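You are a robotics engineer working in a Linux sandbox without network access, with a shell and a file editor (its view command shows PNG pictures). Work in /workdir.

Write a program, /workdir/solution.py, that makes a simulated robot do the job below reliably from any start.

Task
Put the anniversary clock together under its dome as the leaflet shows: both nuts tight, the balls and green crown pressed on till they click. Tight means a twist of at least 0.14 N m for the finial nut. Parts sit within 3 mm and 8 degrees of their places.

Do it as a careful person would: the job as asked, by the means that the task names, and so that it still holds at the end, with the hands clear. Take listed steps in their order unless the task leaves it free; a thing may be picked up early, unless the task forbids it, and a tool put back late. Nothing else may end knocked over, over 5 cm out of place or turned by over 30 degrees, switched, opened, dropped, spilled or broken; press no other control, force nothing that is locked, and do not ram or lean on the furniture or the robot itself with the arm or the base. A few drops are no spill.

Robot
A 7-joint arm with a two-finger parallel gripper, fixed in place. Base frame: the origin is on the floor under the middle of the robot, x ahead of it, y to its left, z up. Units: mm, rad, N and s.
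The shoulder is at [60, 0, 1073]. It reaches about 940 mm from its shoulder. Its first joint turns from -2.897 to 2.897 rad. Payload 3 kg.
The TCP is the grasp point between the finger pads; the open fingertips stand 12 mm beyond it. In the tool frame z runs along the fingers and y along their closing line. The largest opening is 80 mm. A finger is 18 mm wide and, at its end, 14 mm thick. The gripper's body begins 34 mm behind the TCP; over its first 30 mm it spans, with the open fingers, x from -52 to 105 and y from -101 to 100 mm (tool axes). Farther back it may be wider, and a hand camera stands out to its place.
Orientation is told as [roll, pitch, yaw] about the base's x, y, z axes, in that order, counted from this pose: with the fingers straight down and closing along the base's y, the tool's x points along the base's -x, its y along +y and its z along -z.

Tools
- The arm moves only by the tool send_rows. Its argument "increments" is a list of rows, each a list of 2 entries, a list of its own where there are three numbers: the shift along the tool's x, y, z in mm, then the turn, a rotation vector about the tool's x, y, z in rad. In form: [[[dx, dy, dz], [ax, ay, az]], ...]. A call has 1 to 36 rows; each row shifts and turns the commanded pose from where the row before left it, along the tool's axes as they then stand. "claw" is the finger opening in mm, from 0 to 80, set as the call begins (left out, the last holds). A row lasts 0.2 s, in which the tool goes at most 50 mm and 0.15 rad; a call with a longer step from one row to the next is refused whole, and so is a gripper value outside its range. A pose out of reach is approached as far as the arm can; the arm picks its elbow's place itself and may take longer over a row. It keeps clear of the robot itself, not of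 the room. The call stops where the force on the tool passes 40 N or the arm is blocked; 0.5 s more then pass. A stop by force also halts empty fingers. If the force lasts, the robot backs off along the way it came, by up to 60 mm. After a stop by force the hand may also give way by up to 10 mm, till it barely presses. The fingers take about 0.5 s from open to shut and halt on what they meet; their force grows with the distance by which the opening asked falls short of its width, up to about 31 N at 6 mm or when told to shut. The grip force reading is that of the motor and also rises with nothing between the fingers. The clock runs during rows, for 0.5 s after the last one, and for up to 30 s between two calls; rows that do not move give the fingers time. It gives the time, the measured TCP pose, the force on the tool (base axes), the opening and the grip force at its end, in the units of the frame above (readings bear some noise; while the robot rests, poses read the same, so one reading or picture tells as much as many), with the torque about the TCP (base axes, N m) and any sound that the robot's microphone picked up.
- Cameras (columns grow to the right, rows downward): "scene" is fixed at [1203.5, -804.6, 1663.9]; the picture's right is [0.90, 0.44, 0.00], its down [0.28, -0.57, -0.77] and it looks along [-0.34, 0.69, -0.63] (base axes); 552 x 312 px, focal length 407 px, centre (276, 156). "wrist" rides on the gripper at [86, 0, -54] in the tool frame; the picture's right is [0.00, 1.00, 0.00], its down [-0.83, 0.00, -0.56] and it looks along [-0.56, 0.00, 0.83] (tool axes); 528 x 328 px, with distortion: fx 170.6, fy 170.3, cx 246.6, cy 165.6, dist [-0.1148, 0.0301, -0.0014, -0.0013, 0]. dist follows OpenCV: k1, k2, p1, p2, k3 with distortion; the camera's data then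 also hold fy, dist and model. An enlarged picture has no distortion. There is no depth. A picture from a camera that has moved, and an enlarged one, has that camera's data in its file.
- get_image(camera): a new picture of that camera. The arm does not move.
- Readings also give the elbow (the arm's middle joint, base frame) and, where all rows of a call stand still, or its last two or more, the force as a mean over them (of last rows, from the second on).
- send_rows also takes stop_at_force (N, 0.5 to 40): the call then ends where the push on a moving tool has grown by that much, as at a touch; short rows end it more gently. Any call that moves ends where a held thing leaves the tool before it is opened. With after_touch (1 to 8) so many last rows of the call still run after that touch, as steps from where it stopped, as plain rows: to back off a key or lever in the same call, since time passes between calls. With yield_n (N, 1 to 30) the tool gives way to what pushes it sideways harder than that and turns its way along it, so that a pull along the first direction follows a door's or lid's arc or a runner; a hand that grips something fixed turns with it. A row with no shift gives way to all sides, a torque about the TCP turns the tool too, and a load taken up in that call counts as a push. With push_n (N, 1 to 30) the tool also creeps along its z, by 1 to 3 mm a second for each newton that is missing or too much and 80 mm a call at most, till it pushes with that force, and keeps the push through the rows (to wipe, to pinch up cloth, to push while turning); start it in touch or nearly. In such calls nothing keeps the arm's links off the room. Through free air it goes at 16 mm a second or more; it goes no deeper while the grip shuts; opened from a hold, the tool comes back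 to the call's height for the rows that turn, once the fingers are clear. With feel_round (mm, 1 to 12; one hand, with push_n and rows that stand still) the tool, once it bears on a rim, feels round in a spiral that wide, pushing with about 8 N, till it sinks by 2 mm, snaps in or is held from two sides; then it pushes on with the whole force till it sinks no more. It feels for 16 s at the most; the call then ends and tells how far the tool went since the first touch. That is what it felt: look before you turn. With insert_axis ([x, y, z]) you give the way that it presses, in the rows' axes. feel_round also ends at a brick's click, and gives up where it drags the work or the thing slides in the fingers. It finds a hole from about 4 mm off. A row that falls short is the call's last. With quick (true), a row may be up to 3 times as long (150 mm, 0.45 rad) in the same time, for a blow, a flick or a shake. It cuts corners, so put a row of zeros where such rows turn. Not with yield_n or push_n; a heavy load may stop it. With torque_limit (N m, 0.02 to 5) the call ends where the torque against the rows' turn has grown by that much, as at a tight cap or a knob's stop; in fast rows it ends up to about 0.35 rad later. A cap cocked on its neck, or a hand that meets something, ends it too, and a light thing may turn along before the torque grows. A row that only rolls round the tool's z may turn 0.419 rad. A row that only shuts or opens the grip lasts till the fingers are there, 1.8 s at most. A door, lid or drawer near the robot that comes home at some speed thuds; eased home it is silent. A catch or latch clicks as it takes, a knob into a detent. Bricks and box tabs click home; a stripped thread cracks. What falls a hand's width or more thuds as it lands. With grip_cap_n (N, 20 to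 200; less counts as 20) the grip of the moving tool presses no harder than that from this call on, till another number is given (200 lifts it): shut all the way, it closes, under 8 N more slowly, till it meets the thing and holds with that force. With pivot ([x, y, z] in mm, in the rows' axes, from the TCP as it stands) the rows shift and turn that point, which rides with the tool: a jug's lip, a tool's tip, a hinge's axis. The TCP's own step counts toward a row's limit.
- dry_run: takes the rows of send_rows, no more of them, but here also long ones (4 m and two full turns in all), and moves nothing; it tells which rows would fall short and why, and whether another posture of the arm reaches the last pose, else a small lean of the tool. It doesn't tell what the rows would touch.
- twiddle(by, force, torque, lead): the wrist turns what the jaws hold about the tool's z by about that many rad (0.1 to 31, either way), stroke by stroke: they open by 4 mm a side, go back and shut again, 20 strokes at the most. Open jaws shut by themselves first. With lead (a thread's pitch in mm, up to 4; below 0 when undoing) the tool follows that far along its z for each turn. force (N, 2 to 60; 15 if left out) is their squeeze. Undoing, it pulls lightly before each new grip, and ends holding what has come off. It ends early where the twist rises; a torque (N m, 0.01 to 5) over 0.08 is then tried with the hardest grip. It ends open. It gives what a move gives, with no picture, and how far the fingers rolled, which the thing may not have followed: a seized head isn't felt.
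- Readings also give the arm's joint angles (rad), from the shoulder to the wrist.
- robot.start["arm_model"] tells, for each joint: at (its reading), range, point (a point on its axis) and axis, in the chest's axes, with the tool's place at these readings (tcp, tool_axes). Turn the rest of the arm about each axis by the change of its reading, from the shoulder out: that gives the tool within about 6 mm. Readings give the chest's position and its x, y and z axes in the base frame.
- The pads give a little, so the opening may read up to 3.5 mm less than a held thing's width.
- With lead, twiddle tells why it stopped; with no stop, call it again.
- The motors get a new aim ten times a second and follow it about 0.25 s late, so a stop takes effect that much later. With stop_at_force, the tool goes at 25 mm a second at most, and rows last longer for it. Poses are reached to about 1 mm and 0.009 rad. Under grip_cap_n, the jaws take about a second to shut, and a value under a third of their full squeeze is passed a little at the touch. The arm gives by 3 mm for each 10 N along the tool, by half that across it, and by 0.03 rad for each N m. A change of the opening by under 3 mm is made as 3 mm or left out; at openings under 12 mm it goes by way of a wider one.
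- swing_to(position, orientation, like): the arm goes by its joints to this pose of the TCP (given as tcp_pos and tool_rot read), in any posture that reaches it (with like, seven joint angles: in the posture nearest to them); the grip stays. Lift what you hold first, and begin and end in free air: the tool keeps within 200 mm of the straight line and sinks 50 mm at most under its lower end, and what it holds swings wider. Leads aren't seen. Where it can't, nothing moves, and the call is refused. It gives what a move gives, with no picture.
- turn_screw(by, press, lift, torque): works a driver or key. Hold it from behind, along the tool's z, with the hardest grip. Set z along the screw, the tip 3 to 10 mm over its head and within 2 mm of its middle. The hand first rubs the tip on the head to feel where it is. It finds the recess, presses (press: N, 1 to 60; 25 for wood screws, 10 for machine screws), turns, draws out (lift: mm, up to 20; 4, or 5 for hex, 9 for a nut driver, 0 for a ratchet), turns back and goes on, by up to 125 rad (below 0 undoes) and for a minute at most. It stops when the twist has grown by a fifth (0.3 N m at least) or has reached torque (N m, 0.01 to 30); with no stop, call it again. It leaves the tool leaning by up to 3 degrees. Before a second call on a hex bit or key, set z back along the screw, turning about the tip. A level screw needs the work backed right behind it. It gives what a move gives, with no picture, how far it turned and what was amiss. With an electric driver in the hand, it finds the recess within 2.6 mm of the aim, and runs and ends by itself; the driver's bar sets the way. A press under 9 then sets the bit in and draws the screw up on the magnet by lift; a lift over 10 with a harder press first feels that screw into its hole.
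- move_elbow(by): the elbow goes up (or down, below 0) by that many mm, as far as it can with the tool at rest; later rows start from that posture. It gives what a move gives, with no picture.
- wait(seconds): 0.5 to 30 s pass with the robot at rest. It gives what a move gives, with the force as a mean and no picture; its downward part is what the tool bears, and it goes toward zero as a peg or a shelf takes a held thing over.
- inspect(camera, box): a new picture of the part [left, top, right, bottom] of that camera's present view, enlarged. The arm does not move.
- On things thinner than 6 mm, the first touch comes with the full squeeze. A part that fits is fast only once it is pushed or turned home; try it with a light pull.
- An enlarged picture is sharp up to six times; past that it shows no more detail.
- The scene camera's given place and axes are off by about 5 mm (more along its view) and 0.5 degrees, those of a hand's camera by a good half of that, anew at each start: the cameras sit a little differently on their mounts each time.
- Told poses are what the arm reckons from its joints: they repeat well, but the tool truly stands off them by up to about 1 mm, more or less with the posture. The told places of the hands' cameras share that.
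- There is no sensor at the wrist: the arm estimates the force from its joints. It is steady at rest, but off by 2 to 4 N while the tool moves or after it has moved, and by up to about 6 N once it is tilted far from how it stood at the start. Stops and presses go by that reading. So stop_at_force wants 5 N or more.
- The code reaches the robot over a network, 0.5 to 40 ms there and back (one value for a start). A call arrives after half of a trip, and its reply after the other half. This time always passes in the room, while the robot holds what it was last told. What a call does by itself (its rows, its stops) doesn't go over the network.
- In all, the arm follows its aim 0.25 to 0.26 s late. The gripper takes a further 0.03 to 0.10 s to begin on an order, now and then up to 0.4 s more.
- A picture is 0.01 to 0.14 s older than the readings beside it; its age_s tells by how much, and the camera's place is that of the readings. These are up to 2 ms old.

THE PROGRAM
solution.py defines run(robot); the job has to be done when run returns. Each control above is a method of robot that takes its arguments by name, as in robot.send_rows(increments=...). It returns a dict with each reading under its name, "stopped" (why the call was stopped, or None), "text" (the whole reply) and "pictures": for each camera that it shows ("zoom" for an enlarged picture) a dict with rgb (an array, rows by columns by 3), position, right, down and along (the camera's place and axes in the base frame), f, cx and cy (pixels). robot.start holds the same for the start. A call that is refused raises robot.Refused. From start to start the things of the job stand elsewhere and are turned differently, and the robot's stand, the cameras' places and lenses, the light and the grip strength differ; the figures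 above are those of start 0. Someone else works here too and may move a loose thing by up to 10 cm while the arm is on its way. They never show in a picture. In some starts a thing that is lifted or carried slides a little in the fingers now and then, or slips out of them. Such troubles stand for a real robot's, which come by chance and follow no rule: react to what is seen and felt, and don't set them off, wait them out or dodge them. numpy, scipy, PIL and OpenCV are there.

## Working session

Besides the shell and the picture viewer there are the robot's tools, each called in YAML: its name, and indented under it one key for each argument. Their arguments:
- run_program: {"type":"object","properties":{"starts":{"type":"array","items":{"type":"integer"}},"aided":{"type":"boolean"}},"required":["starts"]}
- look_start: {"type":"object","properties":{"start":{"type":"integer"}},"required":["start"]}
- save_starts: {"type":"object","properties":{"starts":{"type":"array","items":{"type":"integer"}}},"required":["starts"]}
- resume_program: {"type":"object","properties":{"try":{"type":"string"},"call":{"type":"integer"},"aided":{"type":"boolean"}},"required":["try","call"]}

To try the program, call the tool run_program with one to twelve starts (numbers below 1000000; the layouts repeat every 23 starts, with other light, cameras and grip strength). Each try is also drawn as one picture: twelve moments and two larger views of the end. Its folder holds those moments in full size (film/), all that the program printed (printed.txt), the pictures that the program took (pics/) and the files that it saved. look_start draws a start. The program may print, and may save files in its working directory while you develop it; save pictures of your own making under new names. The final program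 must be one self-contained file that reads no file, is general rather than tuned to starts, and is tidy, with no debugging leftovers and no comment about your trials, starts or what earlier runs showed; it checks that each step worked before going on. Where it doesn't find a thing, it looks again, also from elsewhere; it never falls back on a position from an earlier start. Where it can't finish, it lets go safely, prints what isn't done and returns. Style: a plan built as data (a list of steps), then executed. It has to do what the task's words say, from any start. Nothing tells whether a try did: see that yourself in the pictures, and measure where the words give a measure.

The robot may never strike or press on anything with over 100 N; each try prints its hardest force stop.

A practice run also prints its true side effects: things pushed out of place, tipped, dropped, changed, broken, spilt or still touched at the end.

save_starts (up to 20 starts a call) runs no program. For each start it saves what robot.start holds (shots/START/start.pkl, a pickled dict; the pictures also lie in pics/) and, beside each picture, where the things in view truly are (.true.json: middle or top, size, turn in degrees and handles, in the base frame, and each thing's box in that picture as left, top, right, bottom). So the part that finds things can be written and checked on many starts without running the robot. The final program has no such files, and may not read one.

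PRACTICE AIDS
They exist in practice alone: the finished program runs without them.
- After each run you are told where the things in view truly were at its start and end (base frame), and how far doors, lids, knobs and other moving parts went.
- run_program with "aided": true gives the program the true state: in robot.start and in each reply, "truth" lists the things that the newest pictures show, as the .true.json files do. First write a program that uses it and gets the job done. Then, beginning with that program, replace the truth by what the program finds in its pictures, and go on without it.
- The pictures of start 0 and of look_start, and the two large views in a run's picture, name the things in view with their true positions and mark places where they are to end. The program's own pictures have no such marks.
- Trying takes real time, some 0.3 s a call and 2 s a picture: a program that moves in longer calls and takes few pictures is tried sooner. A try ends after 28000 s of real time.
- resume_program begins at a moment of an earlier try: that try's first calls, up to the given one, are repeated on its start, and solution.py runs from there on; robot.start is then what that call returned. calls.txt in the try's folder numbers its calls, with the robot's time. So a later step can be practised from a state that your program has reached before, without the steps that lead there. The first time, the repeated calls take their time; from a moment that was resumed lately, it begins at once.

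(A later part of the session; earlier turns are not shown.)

```bash
cd /workdir && cat src/i_eyes.py src/d_arm.py
```

```text
# ---------------------------------------------------------------------------
# Looking: over the whole table, and at single things from close by
# ---------------------------------------------------------------------------

AGREES = 0.25
OVERVIEW_HEIGHT = 390.0
OVERVIEW_BOXES = [(left, top, left + 200, top + 124) for left in (47, 247) for top in (0, 120)]


class Eyes:
    def __init__(self, arm, camera, room, planner):
        self.arm, self.camera, self.room, self.planner = arm, camera, room, planner
        self.foot = np.array([*arm.joints.shoulder[:2], room.table])
        self.sector = self.table_sector(View(arm.robot.start["pictures"]["scene"]))

    def table_sector(self, view):
        """The first and last heading from the robot under which the table, the bluest thing there, lies in reach."""
        headings = np.radians(np.arange(-150, 151, 2))
        pixels = view.project(self.foot + np.arange(350, 901, 25)[:, None] * np.array([[level(way)] for way in headings]))
        blue = sample(view.tones, pixels)[..., 1] < np.percentile(view.tones[..., 1], 8) + 0.13
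        found = headings[(blue & view.shows(pixels)).mean(1) > 0.25]
        return (found.min(), found.max()) if len(found) > 15 else (headings.min(), headings.max())

    def overlook(self, way, distance):
        self.planner.travel(hand_at(self.foot + level(way) * distance + Z * OVERVIEW_HEIGHT, way, 0.3))
        self.camera.take()

    def chart(self, first, last, distance):
        """Picture the table from a row of high viewpoints between two headings."""
        ways = np.linspace(first, last, int(np.ceil((last - first) / 0.45)) + 1)
        views = []
        for way in ways if self.arm.angles[0] < ways.mean() else ways[::-1]:
            self.overlook(way, distance)
            views += [self.camera.take(box) for box in OVERVIEW_BOXES]
        return Chart(views, table_tones(views), self.room.table)

    def charts(self, near=None):
        """Charts from ever other viewpoints, the first round a given point, each with the score to ask for in it."""
        if near is not None:
            way = heading(near - self.foot)
            yield self.chart(way - 0.25, way + 0.25, np.clip(gap(near, self.foot) - 30, 400, 640)), 1.0
        for inset, distance in ((0.2, 585), (0.05, 640), (0.35, 450)):
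            yield self.chart(self.sector[0] + inset, self.sector[1] - inset, distance), 0.65

    def survey(self):
        """Learn how the camera sits, and find everything on the table."""
        arm, camera, room = self.arm, self.camera, self.room
        arm.follow([raised(arm.pose, max(room.table + OVERVIEW_HEIGHT - arm.pose[2, 3], 0))])
        self.overlook(np.mean(self.sector), 585)
        for opening in (24, 80):
            arm.grip(opening)
            camera.sight_fingers()
        camera.find_fingers()
        camera.calibrate()
        wanted = sum(SEARCH_ROUNDS, ())
        for chart, least in self.charts():
            room.bare_points = np.r_[room.bare_points, chart.bare_points()]
            search(chart, room, wanted, least)
            if not room.missing(wanted):
                break
        if room.missing(PARTS):
            raise Trouble("not found: " + ", ".join(kind.name for kind in room.missing(PARTS)))
        base = room.all(BASE)[0]
        views = [self.look_at(base) for _ in self.tour(base, 3, 260)]
        base.pose = camera.calibrate(self.locate(base, views)[0], views)
        base.built, base.fast, base.doubt = True, True, 0.0
        for thing in room.standing(base):
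            thing.pose = raised(thing.pose, base.pose[2, 3] - room.table)
        room.table = base.pose[2, 3]

    def find_again(self, thing):
        """Search for a lost thing, first where it last was."""
        room = self.room
        for chart, least in self.charts(thing.middle):
            if thing.members:
                clock = room.group(BASE)
                chart.cover(room.standing(*room.built()))
                score, found = max(candidates(chart, clock.kind, room) or [(0, None)], key=lambda entry: entry[0])
                if score > least:
                    twins = [found.pose @ quarter(k) for k in (0, 2)]
                    room.put(clock, min(twins, key=lambda pose: angle_between(pose[:3, 0], clock.pose[:3, 0])))
                    return
            else:
                search(chart, room, [thing.kind], least)
                if not room.missing([thing.kind]):
                    return
        raise Trouble(f"the {thing.kind.name} can't be found")

    def tour(self, thing, count, distance=None, **options):
        """Take the hand to some viewpoints on the thing, pausing at each."""
        viewpoints = self.planner.viewpoints(thing, distance or 150 + 1.2 * thing.kind.shape.radius, **options)
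        for pose, angles in itertools.islice(viewpoints, count + 4):
            try:
                self.planner.travel(pose, angles)
            except NoWay:
                continue
            yield pose
            count -= 1
            if not count:
                return

    def look_at(self, thing, border=12):
        """An enlarged picture of the thing from where the hand is."""
        view = self.camera.aimed_at(thing.corners, border)
        if self.room.held:
            self.room.held.pose = self.camera.tool_in(view) @ inverse(self.room.grasp.pose)
        view.screens += [(other.kind.shape, other.pose) for other in self.room.things
                         if other is not thing and other not in thing.members and other.kind is not DOME]
        return view

    def in_sight(self, thing):
        points = carry(thing.pose, thing.kind.shape.skin[::5])
        return self.camera.lens.shows(self.camera.pixels_from(self.arm.pose, points)).mean() > (
            0.2 if thing.kind is LEAFLET else 0.6)

    def neighbours(self, thing):
        """The loose things that the hand comes near when it takes this one."""
        return [other for other in self.room.standing(thing, *self.room.built())
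                if distance_from(other, [thing.middle])[0] < (125 if other.kind.shape.high[2] > 40 else 45)]

    def locate(self, thing, views):
        """The pose near its present one in which a standing thing suits the pictures best, and how well each agrees."""
        shape, pose = thing.looks, thing.pose
        spin = 1.0 * (thing.kind.turns < ROUND or thing.tilt > 0.1)
        sink, lean = (0.7 if thing.built or thing.kind is BASE else 0.3), 0.0
        if thing.kind is PLATFORM and not thing.built and props_under(thing, self.room.things):
            sink, lean = 2.0, 0.05
        elif any(member.kind is PENDULUM for member in thing.members):
            pose, lean = frame(pose[:3, 3], Z * heading(pose[:3, 0])), 0.01
        pose = best_match(shape, swung(pose, Z, thing.middle, 1.3 / shape.radius, 4 if spin else 0), views,
                          flat_grid(8, 0.5), 0.7 if len(views) > 1 else 0.4)
        slips = [own_slip(shape, pose, view) for view in views] if len(views) > 1 else None
        return refine(shape, pose, views, [3, 3, sink, lean, lean, spin * 3 / shape.radius], reaches=(0.8, 0.5, 0.3),
                      slips=slips, slacks=[0.6] * len(views) if slips else None)

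    def measure(self, thing, viewpoints=0):
        """Measure a thing and its neighbours from some new viewpoints, or else from where the hand is."""
        watched = {other: [] for other in [thing] + self.neighbours(thing)}
        for _ in self.tour(thing, viewpoints) if viewpoints else [None]:
            for other, views in watched.items():
                if other is thing or self.in_sight(other):
                    views.append(self.look_at(other))
        if not watched[thing]:
            raise NoWay(f"there is no view of the {thing.kind.name}")
        gone = [other for other, views in watched.items() if views and not self.update(other, views)]
        for other in gone:
            self.room.lose(other)
        if gone:
            raise Trouble(f"the {gone[0].kind.name} is not where it was")

    def update(self, thing, views):
        """Note the pose that the pictures give. Tells whether they show the thing there."""
        views = [view for view in views if len(view.outline(thing.looks, thing.pose)[0]) > 25]
        if not views:
            return True
        pose, supports = self.locate(thing, views)
        if supports[-1] < AGREES and np.mean(supports) < 1.5 * AGREES:
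            return False
        self.room.put(thing, pose)
        thing.doubt = min(thing.doubt, 0.5 if len(views) > 1 else 1.5)
        return True

    def check_held(self):
        """Measure how the held part sits in the fingers: it may have slid down or swung about the closing line."""
        thing = self.room.held
        thing.pose = self.arm.pose @ inverse(self.room.grasp.pose)
        view = self.look_at(thing, 20)
        shape, tool = thing.kind.shape, self.camera.tool_in(view)
        pads, closing = carry(tool, Z * 3.5), tool[:3, 1]
        slides = np.arange(-10, 14, 0.4)[:, None] * unit(closing * closing[2] - Z)
        swing, best = 0.05 * (thing.kind is not BALL), (AGREES, None)
        for count in (4, 20) if swing else (0,):
            pose = best_match(shape, swung(thing.pose, closing, pads, min(1.2 / shape.radius, 0.06), count), [view], slides, 0.3)
            pose, (support,) = refine(shape, pose, [view], [2, 0.2, 2, swing / 10, swing, swing / 10], tool[:3, :3], pads)
            best = max(best, (support, pose), key=lambda entry: entry[0])
            if support > 0.62:
                break
        if best[1] is not None:
            thing.pose, self.room.grasp = best[1], Hold(inverse(best[1]) @ tool, self.room.grasp.width)

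    def height_over(self, part, highest=12.0):
        """How far above its noted pose a built-in part shows. Raises where it doesn't show there at all."""
        shape, views = part.kind.shape, [self.look_at(part, 20)]
        shifts = grid(*[np.arange(-1, 1.1, 0.5)] * 2, np.arange(-3, highest + 0.1, 0.5))
        for again in range(3):
            if again:
                self.measure(self.room.group(PENDULUM if part.kind in (PENDULUM, BALL) else BASE), 2)
                views = [self.look_at(part, 20) for _ in self.tour(part, 1 + again)]
            pose = best_match(shape, [part.pose], views, shifts * (1 + again, 1 + again, 1), 0.3)
            height = pose[2, 3] - part.pose[2, 3]
            if edge_support(shape, pose, views)[0] > AGREES and (abs(height) < 1.6 or again):
                return height
        self.room.lose(part)
        raise Trouble(f"the {part.kind.name} is not on the clock")

    def hole_of(self, ball):
        """The way that a ball's hole points; None where it shows from no side."""
        self.measure(ball, 2)
        views = [self.look_at(ball) for _ in self.tour(ball, 2)]
        views += [self.look_at(ball) for _ in self.tour(ball, 8, 200, pitches=(-0.2, -0.35), row=0.45)]
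        hole, support = find_hole(ball.pose, views)
        return hole if support > 0.36 else None


# ---------------------------------------------------------------------------
# The arm: its joints, and moving it along paths of tool poses
# ---------------------------------------------------------------------------

class Trouble(Exception):
    """A step did not go as it should."""


class NoWay(Trouble):
    """The arm can't get where it was to go."""


class Joints:
    """The arm's model: where the tool is for some joint angles, and the other way round."""

    MARGIN = 0.07
    STRETCHED = 0.6

    def __init__(self, start):
        model = start["arm_model"]
        chest = frame(start["chest position"], np.array(start["chest axes"]).T)
        self.zero = np.array(model["at"])
        self.points = carry(chest, model["point"])
        self.axes = unit(np.array(model["axis"]) @ chest[:3, :3].T)
        self.tool = chest @ frame(model["tcp"], Rotation.from_matrix(np.array(model["tool_axes"]).T).as_matrix())
        self.low, self.high = (np.array(model["range"]) + (self.MARGIN, -self.MARGIN)).T
        self.low[3] = self.STRETCHED
        self.shoulder = self.points[1]

    def forward(self, angles):
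        """Tool poses, and each joint's point and axis, for rows of joint angles."""
        angles = np.atleast_2d(angles)
        pose = np.tile(np.eye(4), (len(angles), 1, 1))
        points, axes = [], []
        for point, axis, angle in zip(self.points, self.axes, (angles - self.zero).T):
            points.append(pose[:, :3, :3] @ point + pose[:, :3, 3])
            axes.append(pose[:, :3, :3] @ axis)
            cross = np.cross(np.eye(3), axis)
            link = np.tile(np.eye(4), (len(angles), 1, 1))
            link[:, :3, :3] += np.sin(angle)[:, None, None] * cross + (1 - np.cos(angle))[:, None, None] * (cross @ cross)
            link[:, :3, 3] = point - link[:, :3, :3] @ point
            pose = pose @ link
        return pose @ self.tool, np.stack(points, 1), np.stack(axes, 1)

    def first_guess(self, poses):
        """Elbow-up angles that point the arm at each pose and turn the hand its way."""
        wrist = poses[:, :3, 3] - 200 * poses[:, :3, 2] - self.shoulder
        angles = np.tile([0.0, 0.3, 0.0, 1.9, 0.0, 0.94, 0.0], (len(poses), 1))
        angles[:, 0] = np.arctan2(wrist[:, 1], wrist[:, 0])
        left = Rotation.from_matrix(self.forward(angles)[0][:, :3, :3].transpose(0, 2, 1) @ poses[:, :3, :3]).as_quat()
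        middle = (self.low[6] + self.high[6]) / 2
        angles[:, 6] = (2 * np.arctan2(left[:, 2], left[:, 3]) - middle + np.pi) % (2 * np.pi) - np.pi + middle
        return angles

    def solve(self, poses, near=None):
        """Joint angles for each pose, and whether they reach it. Without near, the elbow is kept up."""
        poses = np.reshape(poses, (-1, 4, 4))
        angles = self.first_guess(poses) if near is None else np.array(np.broadcast_to(near, (len(poses), 7)), float)
        ease = np.array([1, 1, 0.1 if near is None else 0.5, 1, 1, 1, 1])
        for _ in range(40):
            angles = np.clip(angles, self.low, self.high)
            reached, points, axes = self.forward(angles)
            miss = np.c_[(poses[:, :3, 3] - reached[:, :3, 3]) / 300,
                         Rotation.from_matrix(poses[:, :3, :3] @ reached[:, :3, :3].transpose(0, 2, 1)).as_rotvec()]
            if np.abs(miss).max() < 2e-4:
                break
            slopes = np.concatenate([np.cross(axes, reached[:, None, :3, 3] - points) / 300, axes], 2) * ease[:, None]
            step = (slopes @ np.linalg.solve(slopes.transpose(0, 2, 1) @ slopes + 4e-4 * np.eye(6), miss[..., None]))
            step = step[..., 0] * ease
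            angles = angles + step / np.maximum(np.abs(step).max(1, keepdims=True) / 0.35, 1)
        return np.clip(angles, self.low, self.high), (np.abs(miss).max(1) < 2e-3) & (np.abs(angles[:, 2]) < 0.9)

    def links(self, angles):
        """Points along the forearm and wrist, each standing for a ball of LINK_RADIUS."""
        points = self.forward(angles)[1]
        elbow, wrist, flange = points[:, 3], points[:, 5], points[:, 6]
        back = flange + unit(flange - self.forward(angles)[0][:, :3, 3]) * 107
        return np.stack([elbow + (wrist - elbow) * share for share in np.linspace(0, 1, 8)] + [back], 1)


LINK_RADIUS = 70.0
LEVERS = np.array([800, 800, 600, 550, 250, 250, 120])


def joint_line(start, end, stride=12.0):
    """Postures from one to another, without the first, between which the hand goes about a stride."""
    return np.linspace(start, end, int(np.linalg.norm((end - start) * LEVERS) / stride) + 2)[1:]


def between(start, end, stride=20.0):
    """Poses along the straight way from one pose to another, without the first."""
    shift, turn = end[:3, 3] - start[:3, 3], turn_between(start, end)
    count = max(1, int(np.ceil(max(np.linalg.norm(shift) / stride, np.linalg.norm(turn) / (0.003 * stride)))))
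    return [shifted(turned(start, turn * k / count), shift * k / count) for k in range(1, count + 1)]


class Arm:
    """Sends the robot's calls and keeps its newest readings."""

    def __init__(self, robot):
        self.robot = robot
        self.joints = Joints(robot.start)
        self.clicks = 0
        self.take(robot.start)
        self.aim = self.pose

    def take(self, reply):
        self.reply = reply
        self.pose = frame(reply["tcp_pos"], Rotation.from_euler("xyz", reply["tool_rot"]).as_matrix() @ HAND_DOWN)
        self.angles = np.array(reply["joint angles"])
        self.opening = reply["grip_width"]
        self.force = np.array(reply.get("mean force", reply["force"]), float)
        self.clicks += "snap" in str(reply.get("heard"))
        return reply

    def call(self, tool, **arguments):
        """Use a control that leaves the arm's aim wherever the tool ends."""
        reply = self.take(getattr(self.robot, tool)(**arguments))
        self.aim = self.pose
        return reply

    def follow(self, poses, stride=45.0, rest=0, **options):
        """Move through the poses. Tells whether it came to the last one without a stop."""
        steps = []
        for pose in poses:
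            steps += between(steps[-1] if steps else self.aim, pose, stride)
        steps += [steps[-1] if steps else self.aim] * rest
        while steps:
            batch, steps = steps[:36], steps[36:]
            moves = [inverse(before) @ after for before, after in zip([self.aim] + batch, batch)]
            rows = [[move[:3, 3].tolist(), Rotation.from_matrix(move[:3, :3]).as_rotvec().tolist()] for move in moves]
            self.take(self.robot.send_rows(increments=rows, **options))
            self.aim = batch[-1]
            if self.reply["stopped"] or "out of reach" in self.reply["text"]:
                self.aim = self.pose
                return False
        return True

    def swing(self, pose, angles):
        """Go to the pose by the joints, ending in the given posture. Tells whether it came there."""
        orientation = Rotation.from_matrix(pose[:3, :3] @ HAND_DOWN).as_euler("xyz")
        try:
            self.call("swing_to", position=pose[:3, 3].tolist(), orientation=orientation.tolist(), like=angles.tolist())
        except self.robot.Refused:
            return self.follow([*self.joints.forward(joint_line(self.angles, angles))[0][:-1], pose], stop_at_force=15)
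        if self.reply["stopped"]:
            return False
        self.aim = pose
        return True

    def trimmed(self, goal, here, point=np.zeros(3)):
        """The goal, shifted so as to make up for what a point of the tool now misses its place in another pose by."""
        miss = carry(here, point) - carry(self.pose, point)
        return shifted(goal, np.clip(miss, -2, 2))

    def feel(self):
        """Push lightly straight down, feeling round till what is held sinks as far as it goes."""
        self.call("send_rows", increments=[[[0, 0, 0], [0, 0, 0]]] * 5, push_n=8, feel_round=4,
                  insert_axis=(-self.pose[2, :3]).tolist())

    def grip(self, opening, **options):
        self.follow([], rest=2, claw=float(np.clip(opening, 0, 80)), **options)
```

```bash
cd /workdir && cat dev/sub.py && cat dev/z_dev.py && cat dev/off.py && cat dev/resume.py && cat dev/tt.sh && ls runs 2>/dev/null | tail -12; ls
```

```text
def sub(f,a,b,n=1):
    f='/workdir/'+f;s=open(f).read();assert a in s,(f,a);open(f,'w').write(s.replace(a,b,n))
def cut(f,start,end,new):
    """replace from start up to (not including) end"""
    f='/workdir/'+f;s=open(f).read();i=s.index(start);j=s.index(end,i+1) if end else len(s);open(f,'w').write(s[:i]+new+s[j:])


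# ======================= dev only =======================
import time, traceback, pickle
NAMES={'clock base':BASE,'pendulum':PENDULUM,'pillar foot':FOOT,'clock pillar':PILLAR,'clock platform':PLATFORM,'clock movement':MOVEMENT,'glass dome':DOME,'pendulum ball':BALL,'finial nut':NUT,'clock crown':CROWN,'clock parts board':BOARD,'platform rest':REST,'clock leaflet':LEAFLET}
DEV={'truth':[], 'f':None, 'n':0, 'pics':0}
def note(*a):
    DEV['f'].write('   # '+' '.join(str(np.round(x,2).tolist()) if isinstance(x,(np.ndarray,float,np.floating)) else str(x) for x in a)+'\n');DEV['f'].flush()
class Traced:
    def __init__(s,robot):
        s.r=robot;s.start=robot.start;s.Refused=robot.Refused;DEV['f']=s.f=open('trace.txt','w');s.n=0
    def __getattr__(s,name):
        def call(**k):
            s.n+=1;DEV['n']=s.n
            try: r=getattr(s.r,name)(**k)
            except s.Refused as e:
                s.f.write(f'{s.n} {name} REFUSED {e}\n');s.f.flush();s.n-=1;raise
            if 'truth' in r: DEV['truth']=r['truth']
            DEV['pics']+=len(r.get('pictures',{}))
            a={x:(len(y) if x=='increments' else np.round(y,2).tolist() if isinstance(y,(list,float)) else y) for x,y in k.items() if x not in('position','orientation','like')}
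            skip=('clock','tcp_pos','tool_rot','force:','wrist_torque','grip_','joint','elbow','chest','stops so far','mean force','truth')
            extra=[l[:200] for l in r['text'].split('\n') if not l.startswith(skip)] if 'tcp_pos' in r else f"pic{DEV['pics']}"
            s.f.write(f"{s.n} {name} {a} -> {r.get('clock','')} {r.get('tcp_pos','')} {r.get('tool_rot','')} F{r.get('force','')} w{r.get('grip_width','')} {extra}\n");s.f.flush()
            return r
        return call
def versus(thing):
    """error of the thing's middle against the truth"""
    name=[n for n,k in NAMES.items() if k.name==thing.kind.name][0];k=NAMES[name]
    c=[t for t in DEV['truth'] if t['name']==name]
    if not c: return ''
    m=carry(thing.pose,k.shape.middle+(Z*.7 if k is BALL else 0));t=min(c,key=lambda t:np.linalg.norm(np.array(t['centre'])-m))
    return f"ERR {np.round(m-t['centre'],1).tolist()} tilt {np.degrees(thing.tilt):.0f}/{t['tilt']} yaw {np.degrees(heading(thing.pose[:3,0])):.0f}/{t['yaw']}"
def wrap(cls,name,after):
    old=getattr(cls,name)
    def new(s,*a,**k):
        t=time.process_time()
        try: r=old(s,*a,**k)
        except Trouble as e:
            note(name,'TROUBLE',e);raise
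        after(s,r,time.process_time()-t,*a,**k);return r
    setattr(cls,name,new)
_refine=refine
def refine(*a,**k):
    r=_refine(*a,**k);DEV['support']=np.array(r[1]);return r
SHAPES={id(v):k for k,v in list(globals().items()) if isinstance(v,Shape)};SHAPES.update({id(FINGERS[s]):f'FINGERS[{s}]' for s in (-1,1)})
LOG=[]
_look=Eyes.look_at
def look(s,thing,*a):
    v=_look(s,thing,*a);v.call=DEV['n']
    LOG.append(dict(call=v.call,pose=v.pose,tool=s.camera.tool_in(v),screens=[(SHAPES[id(sh)],p) for sh,p in v.screens],kind=thing.kind.name,prior=thing.pose,built=thing.built,held=thing is s.room.held,
        members=[(m.kind.name,m.pose) for m in thing.members],truth=DEV['truth'],why=traceback.extract_stack()[-2].name,table=s.room.table))
    return v
Eyes.look_at=look
wrap(Eyes,'update',lambda s,r,t,th,views:note('update',th.kind.name,len(views),r,DEV.get('support'),th.pose[:3,3],versus(th)))
wrap(Eyes,'check_held',lambda s,r,t:note('held',s.room.held.kind.name,DEV.get('support'),'in tool',inverse(s.room.grasp.pose)[:3,3],inverse(s.room.grasp.pose)[:3,2],versus(s.room.held)))
wrap(Eyes,'height_over',lambda s,r,t,p,*a:note('height',p.kind.name,r,versus(p)))
wrap(Eyes,'survey',lambda s,r,t:[note('survey',t,'table',s.room.table,'mount',s.camera.error[:3,3],1000*turn_between(np.eye(4),s.camera.error))]+[note('  ',x.kind.name,x.middle) for x in s.room.things])
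wrap(Planner,'move',lambda s,r,t,th,*a:note('move',th.kind.name,f'{t:.1f}s',r and ('cost',round(float(r.cost),2),'slide',r.seat.slide,'open',r.take.opening,r.put.opening,'take z',r.take.pose[:3,2].round(2).tolist(),'put z',r.put.pose[:3,2].round(2).tolist(),'in tool',inverse(r.hold.pose)[:3,3].round(1).tolist())))
wrap(Worker,'lower',lambda s,r,t,*a:note('lower ->',r,versus(s.room.held)))
wrap(Worker,'insert',lambda s,r,t,f,g,tr:note('insert ->',r,s.room.held.kind.name,s.arm.pose[:3,3]-g[:3,3]))
wrap(Eyes,'hole_of',lambda s,r,t,b:note('hole',r,versus(b)))
STATES={}
def snapshot(w,tag):
    r=w.room;enc=lambda t:dict(kind=t.kind.name,**{k:v for k,v in vars(t).items() if k not in('kind','members')})
    STATES[DEV['n']]=dict(tag=tag,things=[enc(t) for t in r.things],lost=[enc(t) for t in r.lost],held=r.things.index(r.held) if r.held else None,
        grasp=r.grasp and vars(r.grasp).copy(),table=r.table,bare=r.bare_points,mistaken=[enc(t) for t in r.mistaken],error=w.camera.error,mounts=list(w.camera.mounts),sector=w.eyes.sector,aim=w.arm.aim,
        reply={k:v for k,v in w.arm.reply.items() if k not in('pictures','truth')},start={k:v for k,v in w.arm.robot.start.items() if k not in('pictures','truth')},truth=DEV['truth'])
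def restore(w,S):
    K={k.name:k for k in NAMES.values()};dec=lambda d:Thing(**dict(d,kind=K[d['kind']]));r=w.room
    r.things=[dec(d) for d in S['things']];r.lost=[dec(d) for d in S['lost']];r.held=None if S['held'] is None else r.things[S['held']]
    r.grasp=S['grasp'] and Hold(**S['grasp']);r.table=S['table'];r.bare_points=S['bare'];w.camera.error=S['error'];w.camera.mounts=S['mounts'];w.eyes.sector=S['sector'];w.arm.aim=S['aim']
_regain=Worker.regain
def regain(s):
    snapshot(s,DEV.get('step'));note('STATE',DEV['n']);return _regain(s)
Worker.regain=regain
_carry_out=carry_out
def carry_out(worker,name,*a):
    note('=====',name);t=time.time();c=time.process_time();DEV['worker']=worker;DEV['step']=name
    r=_carry_out(worker,name,*a)
    note('end',name,r,f'{time.time()-t:.0f}s real {time.process_time()-c:.0f}s cpu')
    return r
_print=print
def print(*a):
    note('PRINT',*a)
    if not str(a[0]).startswith('done'): _print(f"[{DEV['n']}]",*a)
_run=run
RESUME=None
def resumed(robot):
    """RESUME=(state, number of steps)"""
    S,count=RESUME
    pics={c:robot.get_image(camera=c)['pictures'][c] for c in('scene','wrist')}
    robot.start={**S['start'],**S['reply'],'pictures':pics}
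    w=Worker(robot);restore(w,S);i=[p[0] for p in PLAN].index(S['tag'])
    for step in PLAN[i:i+count]:
        if not carry_out(w,*step): break
def run(robot):
    t=time.time()
    try: (resumed if RESUME else _run)(Traced(robot))
    except Exception: _print(traceback.format_exc()[-1500:]);note(traceback.format_exc())
    pickle.dump(LOG,open('looks.pkl','wb'));pickle.dump(STATES,open('states.pkl','wb'))
    _print(f"calls {DEV['n']} pics {DEV['pics']} real {time.time()-t:.0f}s cpu {time.process_time():.0f}s mem {__import__('resource').getrusage(0).ru_maxrss//1024}")
import json,glob,sys,os,pickle
from PIL import Image
for f in sorted(glob.glob('/workdir/src/[a-y]_*.py')): exec(open(f).read())
from scipy.spatial import cKDTree
np.set_printoptions(precision=2,suppress=True,linewidth=170)
def pic(run,n):
    f=glob.glob(f'/workdir/runs/{run}*/pics/{n:03d}_*.png')[0]
    d=json.load(open(f[:-4]+'.json'));d['rgb']=np.array(Image.open(f).convert('RGB'));return d
def draw(view,items,k=2,crop=None,flip=False):
    im=cv2.resize(view.rgb,None,fx=k,fy=k,interpolation=cv2.INTER_CUBIC);allp=[]
    for sh,pose in items:
        p,_=view.outline(sh,pose);px=(view.project(p)+.5)*k-.5;allp.append(px)
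        for u,v in px: cv2.circle(im,(int(u*8),int(v*8)),6,(255,0,255),-1,cv2.LINE_AA,3)
    if crop is not None and len(np.concatenate(allp)):
        a=np.concatenate(allp);lo=np.maximum(a.min(0)-crop,0).astype(int);hi=(a.max(0)+crop).astype(int)
        im=im[lo[1]:hi[1],lo[0]:hi[0]]
    return im[::-1,::-1] if flip else im
def sheet(ims,out='/workdir/pics/m.png',W=1700):
    x=y=h=0;pos=[]
    for im in ims:
        if x+im.shape[1]>W and x: x=0;y+=h;h=0
        pos.append((x,y));x+=im.shape[1];h=max(h,im.shape[0])
    S=np.zeros((y+h,max(p[0]+i.shape[1] for p,i in zip(pos,ims)),3),np.uint8)
    for (x,y),im in zip(pos,ims): S[y:y+im.shape[0],x:x+im.shape[1]]=im
    Image.fromarray(S).save(out)
def fit_params(build,x0,sig,reaches=(1.5,0.8,0.4,0.25),its=2):
    """build(x)->list of (view,shape,pose,mount)"""
    names=list(x0);x=np.array([x0[n] for n in names],float);xs=x.copy();sg=np.array([sig.get(n,sig.get('*',2.0)) for n in names])
    free=[i for i in range(len(x)) if sg[i]>0]
    B=lambda x:build(dict(zip(names,x)))
    def lines(x,occl):
        out=[]
        for v,sh,pose,m in B(x):
            v.pose=v.told@m
            p,w=v.outline(sh,pose) if occl else sh.lines(pose,v.eye)
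            out.append((v,)+v.across(p,w)+(v.scale(carry(pose,sh.middle)),p))
        return out
    for reach in reaches:
      for _ in range(its):
        obs=[]
        for v,px,n,sc,p in lines(x,True):
            o,t=v.edge_offsets(px,n,max(1,reach*sc));obs.append((px+n*o[:,None],t/(1+(o/sc/max(.6*reach,.6/sc))**2)**2,p,n))
        def res(x):
            r=[]
            for (v,px,n,sc,p),(e,w,p0,n0) in zip(lines(x,False),obs):
                i=cKDTree(np.c_[p,np.abs(n)*.5]).query(np.c_[p0,np.abs(n0)*.5])[1];nn=n[i]*np.sign((n[i]*n0).sum(1))[:,None]
                r.append(((e-px[i])*nn).sum(1)/sc*np.sqrt(w))
            return np.concatenate(r)
        r0=res(x);J=[]
        for i in free:
            h=min(sg[i]*0.02,0.05);y=x.copy();y[i]+=h;d=(res(y)-r0)/h;J.append(d*sg[i])
        J=np.array(J).T/0.3
        H=J.T@J+np.eye(len(free))
        x[free]+=sg[free]*np.linalg.solve(H,-J.T@r0/0.3-(x-xs)[free]/sg[free])
    sd=np.sqrt(np.diag(np.linalg.inv(H)))*sg[free]
    print('rms',np.sqrt((r0**2).sum()/sum(o[1].sum() for o in obs)),' '.join(f'{names[i]}={x[i]:.4g}({s:.1g})' for i,s in zip(free,sd)))
    B(x);lines(x,False)
    return dict(zip(names,x))
def mount(p): return frame([p['mx'],p['my'],p['mz']],[p['ma'],p['mb'],p['mc']])
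M0=dict(mx=0,my=0,mz=0,ma=0,mb=0,mc=0);MS=dict(mx=3,my=3,mz=3,ma=.006,mb=.006,mc=.006)
def hough(views,pose,rr,zz,k=4):
    out=np.zeros((len(zz),len(rr)));ring=circle(1,90)
    for v in views:
        F=v.edge_field(0.7)
        for i,z in enumerate(zz):
            P=np.concatenate([ring[None]*rr[:,None,None],np.full((len(rr),90,1),z)],2).reshape(-1,3)
            Wd=np.tile(np.c_[-ring[:,1],ring[:,0],np.zeros(90)],(len(rr),1))
            px,n=v.across(carry(pose,P),Wd@pose[:3,:3].T)
            s=(sample(F,px)*np.c_[n[:,0]**2-n[:,1]**2,2*n[:,0]*n[:,1]]).sum(1)*v.shows(px)
            out[i]+=np.maximum(s,0).reshape(len(rr),90).mean(1)
    return out
def side(view,pose,rmax,z0,z1,k=12,grid=5):
    """picture resampled on the plane through the lathe axis that faces the eye"""
    ax=pose[:3,2];e=unit(np.cross(ax,view.eye-pose[:3,3]))
    r,z=np.meshgrid(np.arange(-rmax,rmax,1/k),np.arange(z1,z0,-1/k))
    im=sample(view.rgb,view.project(pose[:3,3]+r[...,None]*e+z[...,None]*ax)).copy()
    im=(255*(im/255.)**.7).astype(np.uint8)
    for g in np.arange(-200,300,grid):
        if -rmax<=g<rmax: im[::4,int(round((g+rmax)*k))]=(0,255,255)
        if z0<g<=z1: im[int(round((z1-g)*k)),::4]=(0,255,255);cv2.putText(im,str(g),(0,int((z1-g)*k)),0,.35,(255,255,0))
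    return im
def load(run): return pickle.load(open(glob.glob(f'/workdir/runs/{run}/log.pkl')[0],'rb'))
class Fake: pass
def truth_pose(t,shape):
    R=Rotation.from_euler('ZY',[t['yaw'],t['tilt']],degrees=True).as_matrix()
    return frame(np.array(t['centre'])-R@shape.middle,R)
def fake_camera(D):
    r=Fake();r.start=D['start'];arm=Arm(r);cam=Camera(r,arm)
    cam.mounts+=[inverse(d['T'])@View(d).told for d in D['log'] if 'wide' in d['tag']]
    for d in D['log']:
        if d['tag']=='finger':
            v=View(d)
            for side,f in FINGER_LINES.items():
                pose=cam.tool_in(v)@frame(Y*side*d['g']/2)
                if v.shows(v.project(carry(pose,f.middle))): cam.finger_sightings.append((View(d),f,pose))
    return cam
exec(open('/workdir/dev/aid.py').read())
import re
def pc(run,call):
    """the picture taken by a traced call"""
    d=sorted(glob.glob(f'/workdir/runs/{run}*'))[0]
    k=[int(l.split('pic')[-1]) for l in open(d+'/trace.txt') if l.startswith(f'{call} ')][0]
    fs=sorted([f for f in glob.glob(d+'/pics/*.png') if not os.path.basename(f).startswith('000')],key=lambda f:int(os.path.basename(f).split('_')[0]))
    f=fs[k-1];p=json.load(open(f[:-4]+'.json'));p['rgb']=np.array(Image.open(f).convert('RGB'));return p
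def show(run,calls,W=1600,k=1):
    ims=[]
    for n in calls:
        im=cv2.resize(pc(run,n)['rgb'],None,fx=k,fy=k,interpolation=cv2.INTER_AREA);cv2.putText(im,str(n),(4,16),0,.6,(255,0,255),2);ims.append(im)
    sheet(ims,W=W)
KINDS={k.name:k for k in NAMES.values()}
def looks(run):
    return pickle.load(open(sorted(glob.glob(f'/workdir/runs/{run}*'))[0]+'/looks.pkl','rb'))
def view_of(run,L):
    v=View(pc(run,L['call']));v.pose=L['pose'];v.screens=[(eval(n),p) for n,p in L['screens']];return v
def true_of(L):
    k=KINDS[L['kind']];name=[n for n,x in NAMES.items() if x is k][0];m=carry(L['prior'],k.shape.middle)
    c=[t for t in L['truth'] if t['name']==name]
    return min(c,key=lambda t:np.linalg.norm(np.array(t['centre'])-m)) if c else None
def state(run,call):
    """a Worker restored from a saved state (no robot)"""
    d=sorted(glob.glob(f'/workdir/runs/{run}*'))[0]
    SS=pickle.load(open(d+'/states.pkl','rb'));S=SS[call]
    pics={}
    for c in('scene','wrist'):
        f=f'/workdir/start0/pics/000_{c}.png';p=json.load(open(f[:-4]+'.json'));p['rgb']=np.array(Image.open(f).convert('RGB'));pics[c]=p
    r=Fake();r.start={**S['start'],**S['reply'],'pictures':pics}
    w=Worker(r);K={k.name:k for k in NAMES.values()};dec=lambda d:Thing(**dict(d,kind=K[d['kind']]));r=w.room
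    r.things=[dec(d) for d in S['things']];r.lost=[dec(d) for d in S['lost']];r.held=None if S['held'] is None else r.things[S['held']]
    r.grasp=S['grasp'] and Hold(**S['grasp']);r.table=S['table'];r.bare_points=S['bare'];w.camera.error=S['error'];w.camera.mounts=S['mounts'];w.eyes.sector=S['sector'];w.arm.aim=S['aim'];w.S=S
    return w
import sys,pickle,glob,subprocess,base64,zlib
run,call,count=sys.argv[1],int(sys.argv[2]),int(sys.argv[3])
S=pickle.load(open(sorted(glob.glob(f'/workdir/runs/{run}*'))[0]+'/states.pkl','rb'))[call]
open('/tmp/z_res.py','w').write(f"import base64,zlib\nRESUME=(pickle.loads(zlib.decompress(base64.b64decode({base64.b64encode(zlib.compress(pickle.dumps(S)))!r}))),{count})\n")
subprocess.run(['/workdir/dev/build.sh','dev/z_dev.py','/tmp/z_res.py']);print(S['tag'])
#!/bin/bash
# tt.sh run from to : trace between two calls without pictures and swings
f=$(ls -d /workdir/runs/$1*|head -1)/trace.txt
awk -v a=$2 -v b=$3 '/^[0-9]/{n=$1} n>=a&&n<=b' $f | grep -v "inspect\|get_image" | grep -v "${4:-swing_to.*\[\]$}" | sed "s/'increments': /n/; s/'stop_at_force'/saf/; s/send_rows //; s/ \[\]$//; s/, /,/g" | cut -c1-${W:-210}
037_start15
037_start2
037_start20
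037_start3
037_start4
037_start7
038_start10
038_start13
038_start15
038_start18
038_start2
038_start3
__pycache__
dev
mont.py
pics
runs
shots
show_truth.py
solution.py
src
start0
tr.py
```

```bash
cd /workdir && cat src/a_geometry.py | sed -n 1,140p
```

```text
import copy
import functools
import itertools
from dataclasses import dataclass, field, replace

import cv2
import numpy as np
from scipy.linalg import block_diag
from scipy.spatial.distance import cdist
from scipy.spatial.transform import Rotation

# ---------------------------------------------------------------------------
# Poses (4 x 4 matrices; mm and rad)
# ---------------------------------------------------------------------------

X, Y, Z = np.eye(3)
HAND_DOWN = np.diag([-1.0, 1.0, -1.0])


def frame(position=(0, 0, 0), turn=(0, 0, 0)):
    """A pose from a position and a rotation vector or matrix."""
    turn = np.array(turn, float)
    pose = np.eye(4)
    pose[:3, :3] = turn if turn.ndim == 2 else cv2.Rodrigues(turn)[0]
    pose[:3, 3] = position
    return pose


def inverse(pose):
    return frame(-pose[:3, :3].T @ pose[:3, 3], pose[:3, :3].T)


def carry(pose, points):
    return np.asarray(points, float) @ pose[:3, :3].T + pose[:3, 3]


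def shifted(pose, by):
    return frame(by) @ pose


def backed(pose, by):
    return pose @ frame(-Z * by)


def raised(pose, by):
    return shifted(pose, Z * by)


def hand_at(position, yaw, pitch=0.0):
    """A tool pose; with no pitch the fingers point down and the camera looks toward yaw."""
    return frame(position, Z * yaw) @ frame(turn=Y * pitch) @ frame(turn=HAND_DOWN)


def turned(pose, turn, about=None):
    """The pose turned about a point (its own origin unless told), in base axes."""
    about = pose[:3, 3] if about is None else np.asarray(about, float)
    return frame(about, turn) @ frame(-about) @ pose


def turn_between(start, end):
    """The rotation vector, in base axes, from one pose to another."""
    return Rotation.from_matrix(end[:3, :3] @ start[:3, :3].T).as_rotvec()


def unit(vectors):
    vectors = np.asarray(vectors, float)
    return vectors / np.maximum(np.linalg.norm(vectors, axis=-1, keepdims=True), 1e-9)


def angle_between(a, b):
    return float(np.arccos(np.clip(unit(a) @ unit(b), -1, 1)))


def heading(vector):
    return float(np.arctan2(vector[1], vector[0]))


def level(angle):
    return np.array([np.cos(angle), np.sin(angle), 0.0])


def gap(a, b):
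    """The distance between two points as seen from above."""
    return float(np.hypot(a[0] - b[0], a[1] - b[1]))


def grid(*axes):
    return np.stack(np.meshgrid(*axes, indexing="ij"), -1).reshape(-1, len(axes))


def flat_grid(reach, step, first=X, second=Y):
    steps = np.arange(-reach, reach + step / 2, step)
    return grid(steps, steps) @ np.array([first, second])


def circle(radius, count=24, centre=(0, 0), start=0.0, end=2 * np.pi):
    angles = np.linspace(start, end, count, endpoint=end - start < 6.28)
    return np.c_[np.cos(angles), np.sin(angles)] * radius + centre


def rectangle(half_x, half_y, centre=(0, 0)):
    return np.array([(1, -1), (1, 1), (-1, 1), (-1, -1)]) * (half_x, half_y) + centre


# ---------------------------------------------------------------------------
# Solids. Each tells how far a point is outside it, and which lines an eye sees.
# ---------------------------------------------------------------------------

def dots_along(starts, ends, step):
    """Points spread along straight lines, with the lines' directions."""
    starts, ends = np.reshape(starts, (-1, 3)), np.reshape(ends, (-1, 3))
    counts = np.maximum(np.round(np.linalg.norm(ends - starts, axis=1) / step), 1).astype(int)
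    line = np.repeat(np.arange(len(counts)), counts)
    share = (np.arange(len(line)) - (np.cumsum(counts) - counts)[line] + 0.5) / counts[line]
    return starts[line] + (ends - starts)[line] * share[:, None], unit(ends - starts)[line]


def dots_round(radius, height, step):
    ring = circle(1.0, max(12, int(2 * np.pi * radius / step)))
    return np.c_[ring * radius, np.full(len(ring), height)], np.c_[-ring[:, 1], ring[:, 0], np.zeros(len(ring))]


def joined(lines):
    lines = list(lines)
    return tuple(np.concatenate(column) for column in zip(*lines)) if lines else (np.zeros((0, 3)),) * 2


class Lathe:
    """A turned solid: (radius, height) corners from the bottom up, and further visible rings."""

    def __init__(self, profile, at=None, rings=(), smooth=()):
        self.profile = np.array(profile, float)
        self.at = np.eye(4) if at is None else at
        self.rings = [corner for index, corner in enumerate(profile) if index not in smooth] + list(rings)

    def outside(self, points):
        radii, heights = self.profile.T
        across = np.hypot(points[..., 0], points[..., 1]) - np.interp(points[..., 2], heights, radii)
        return np.maximum(across, np.maximum(heights[0] - points[..., 2], points[..., 2] - heights[-1]))
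```

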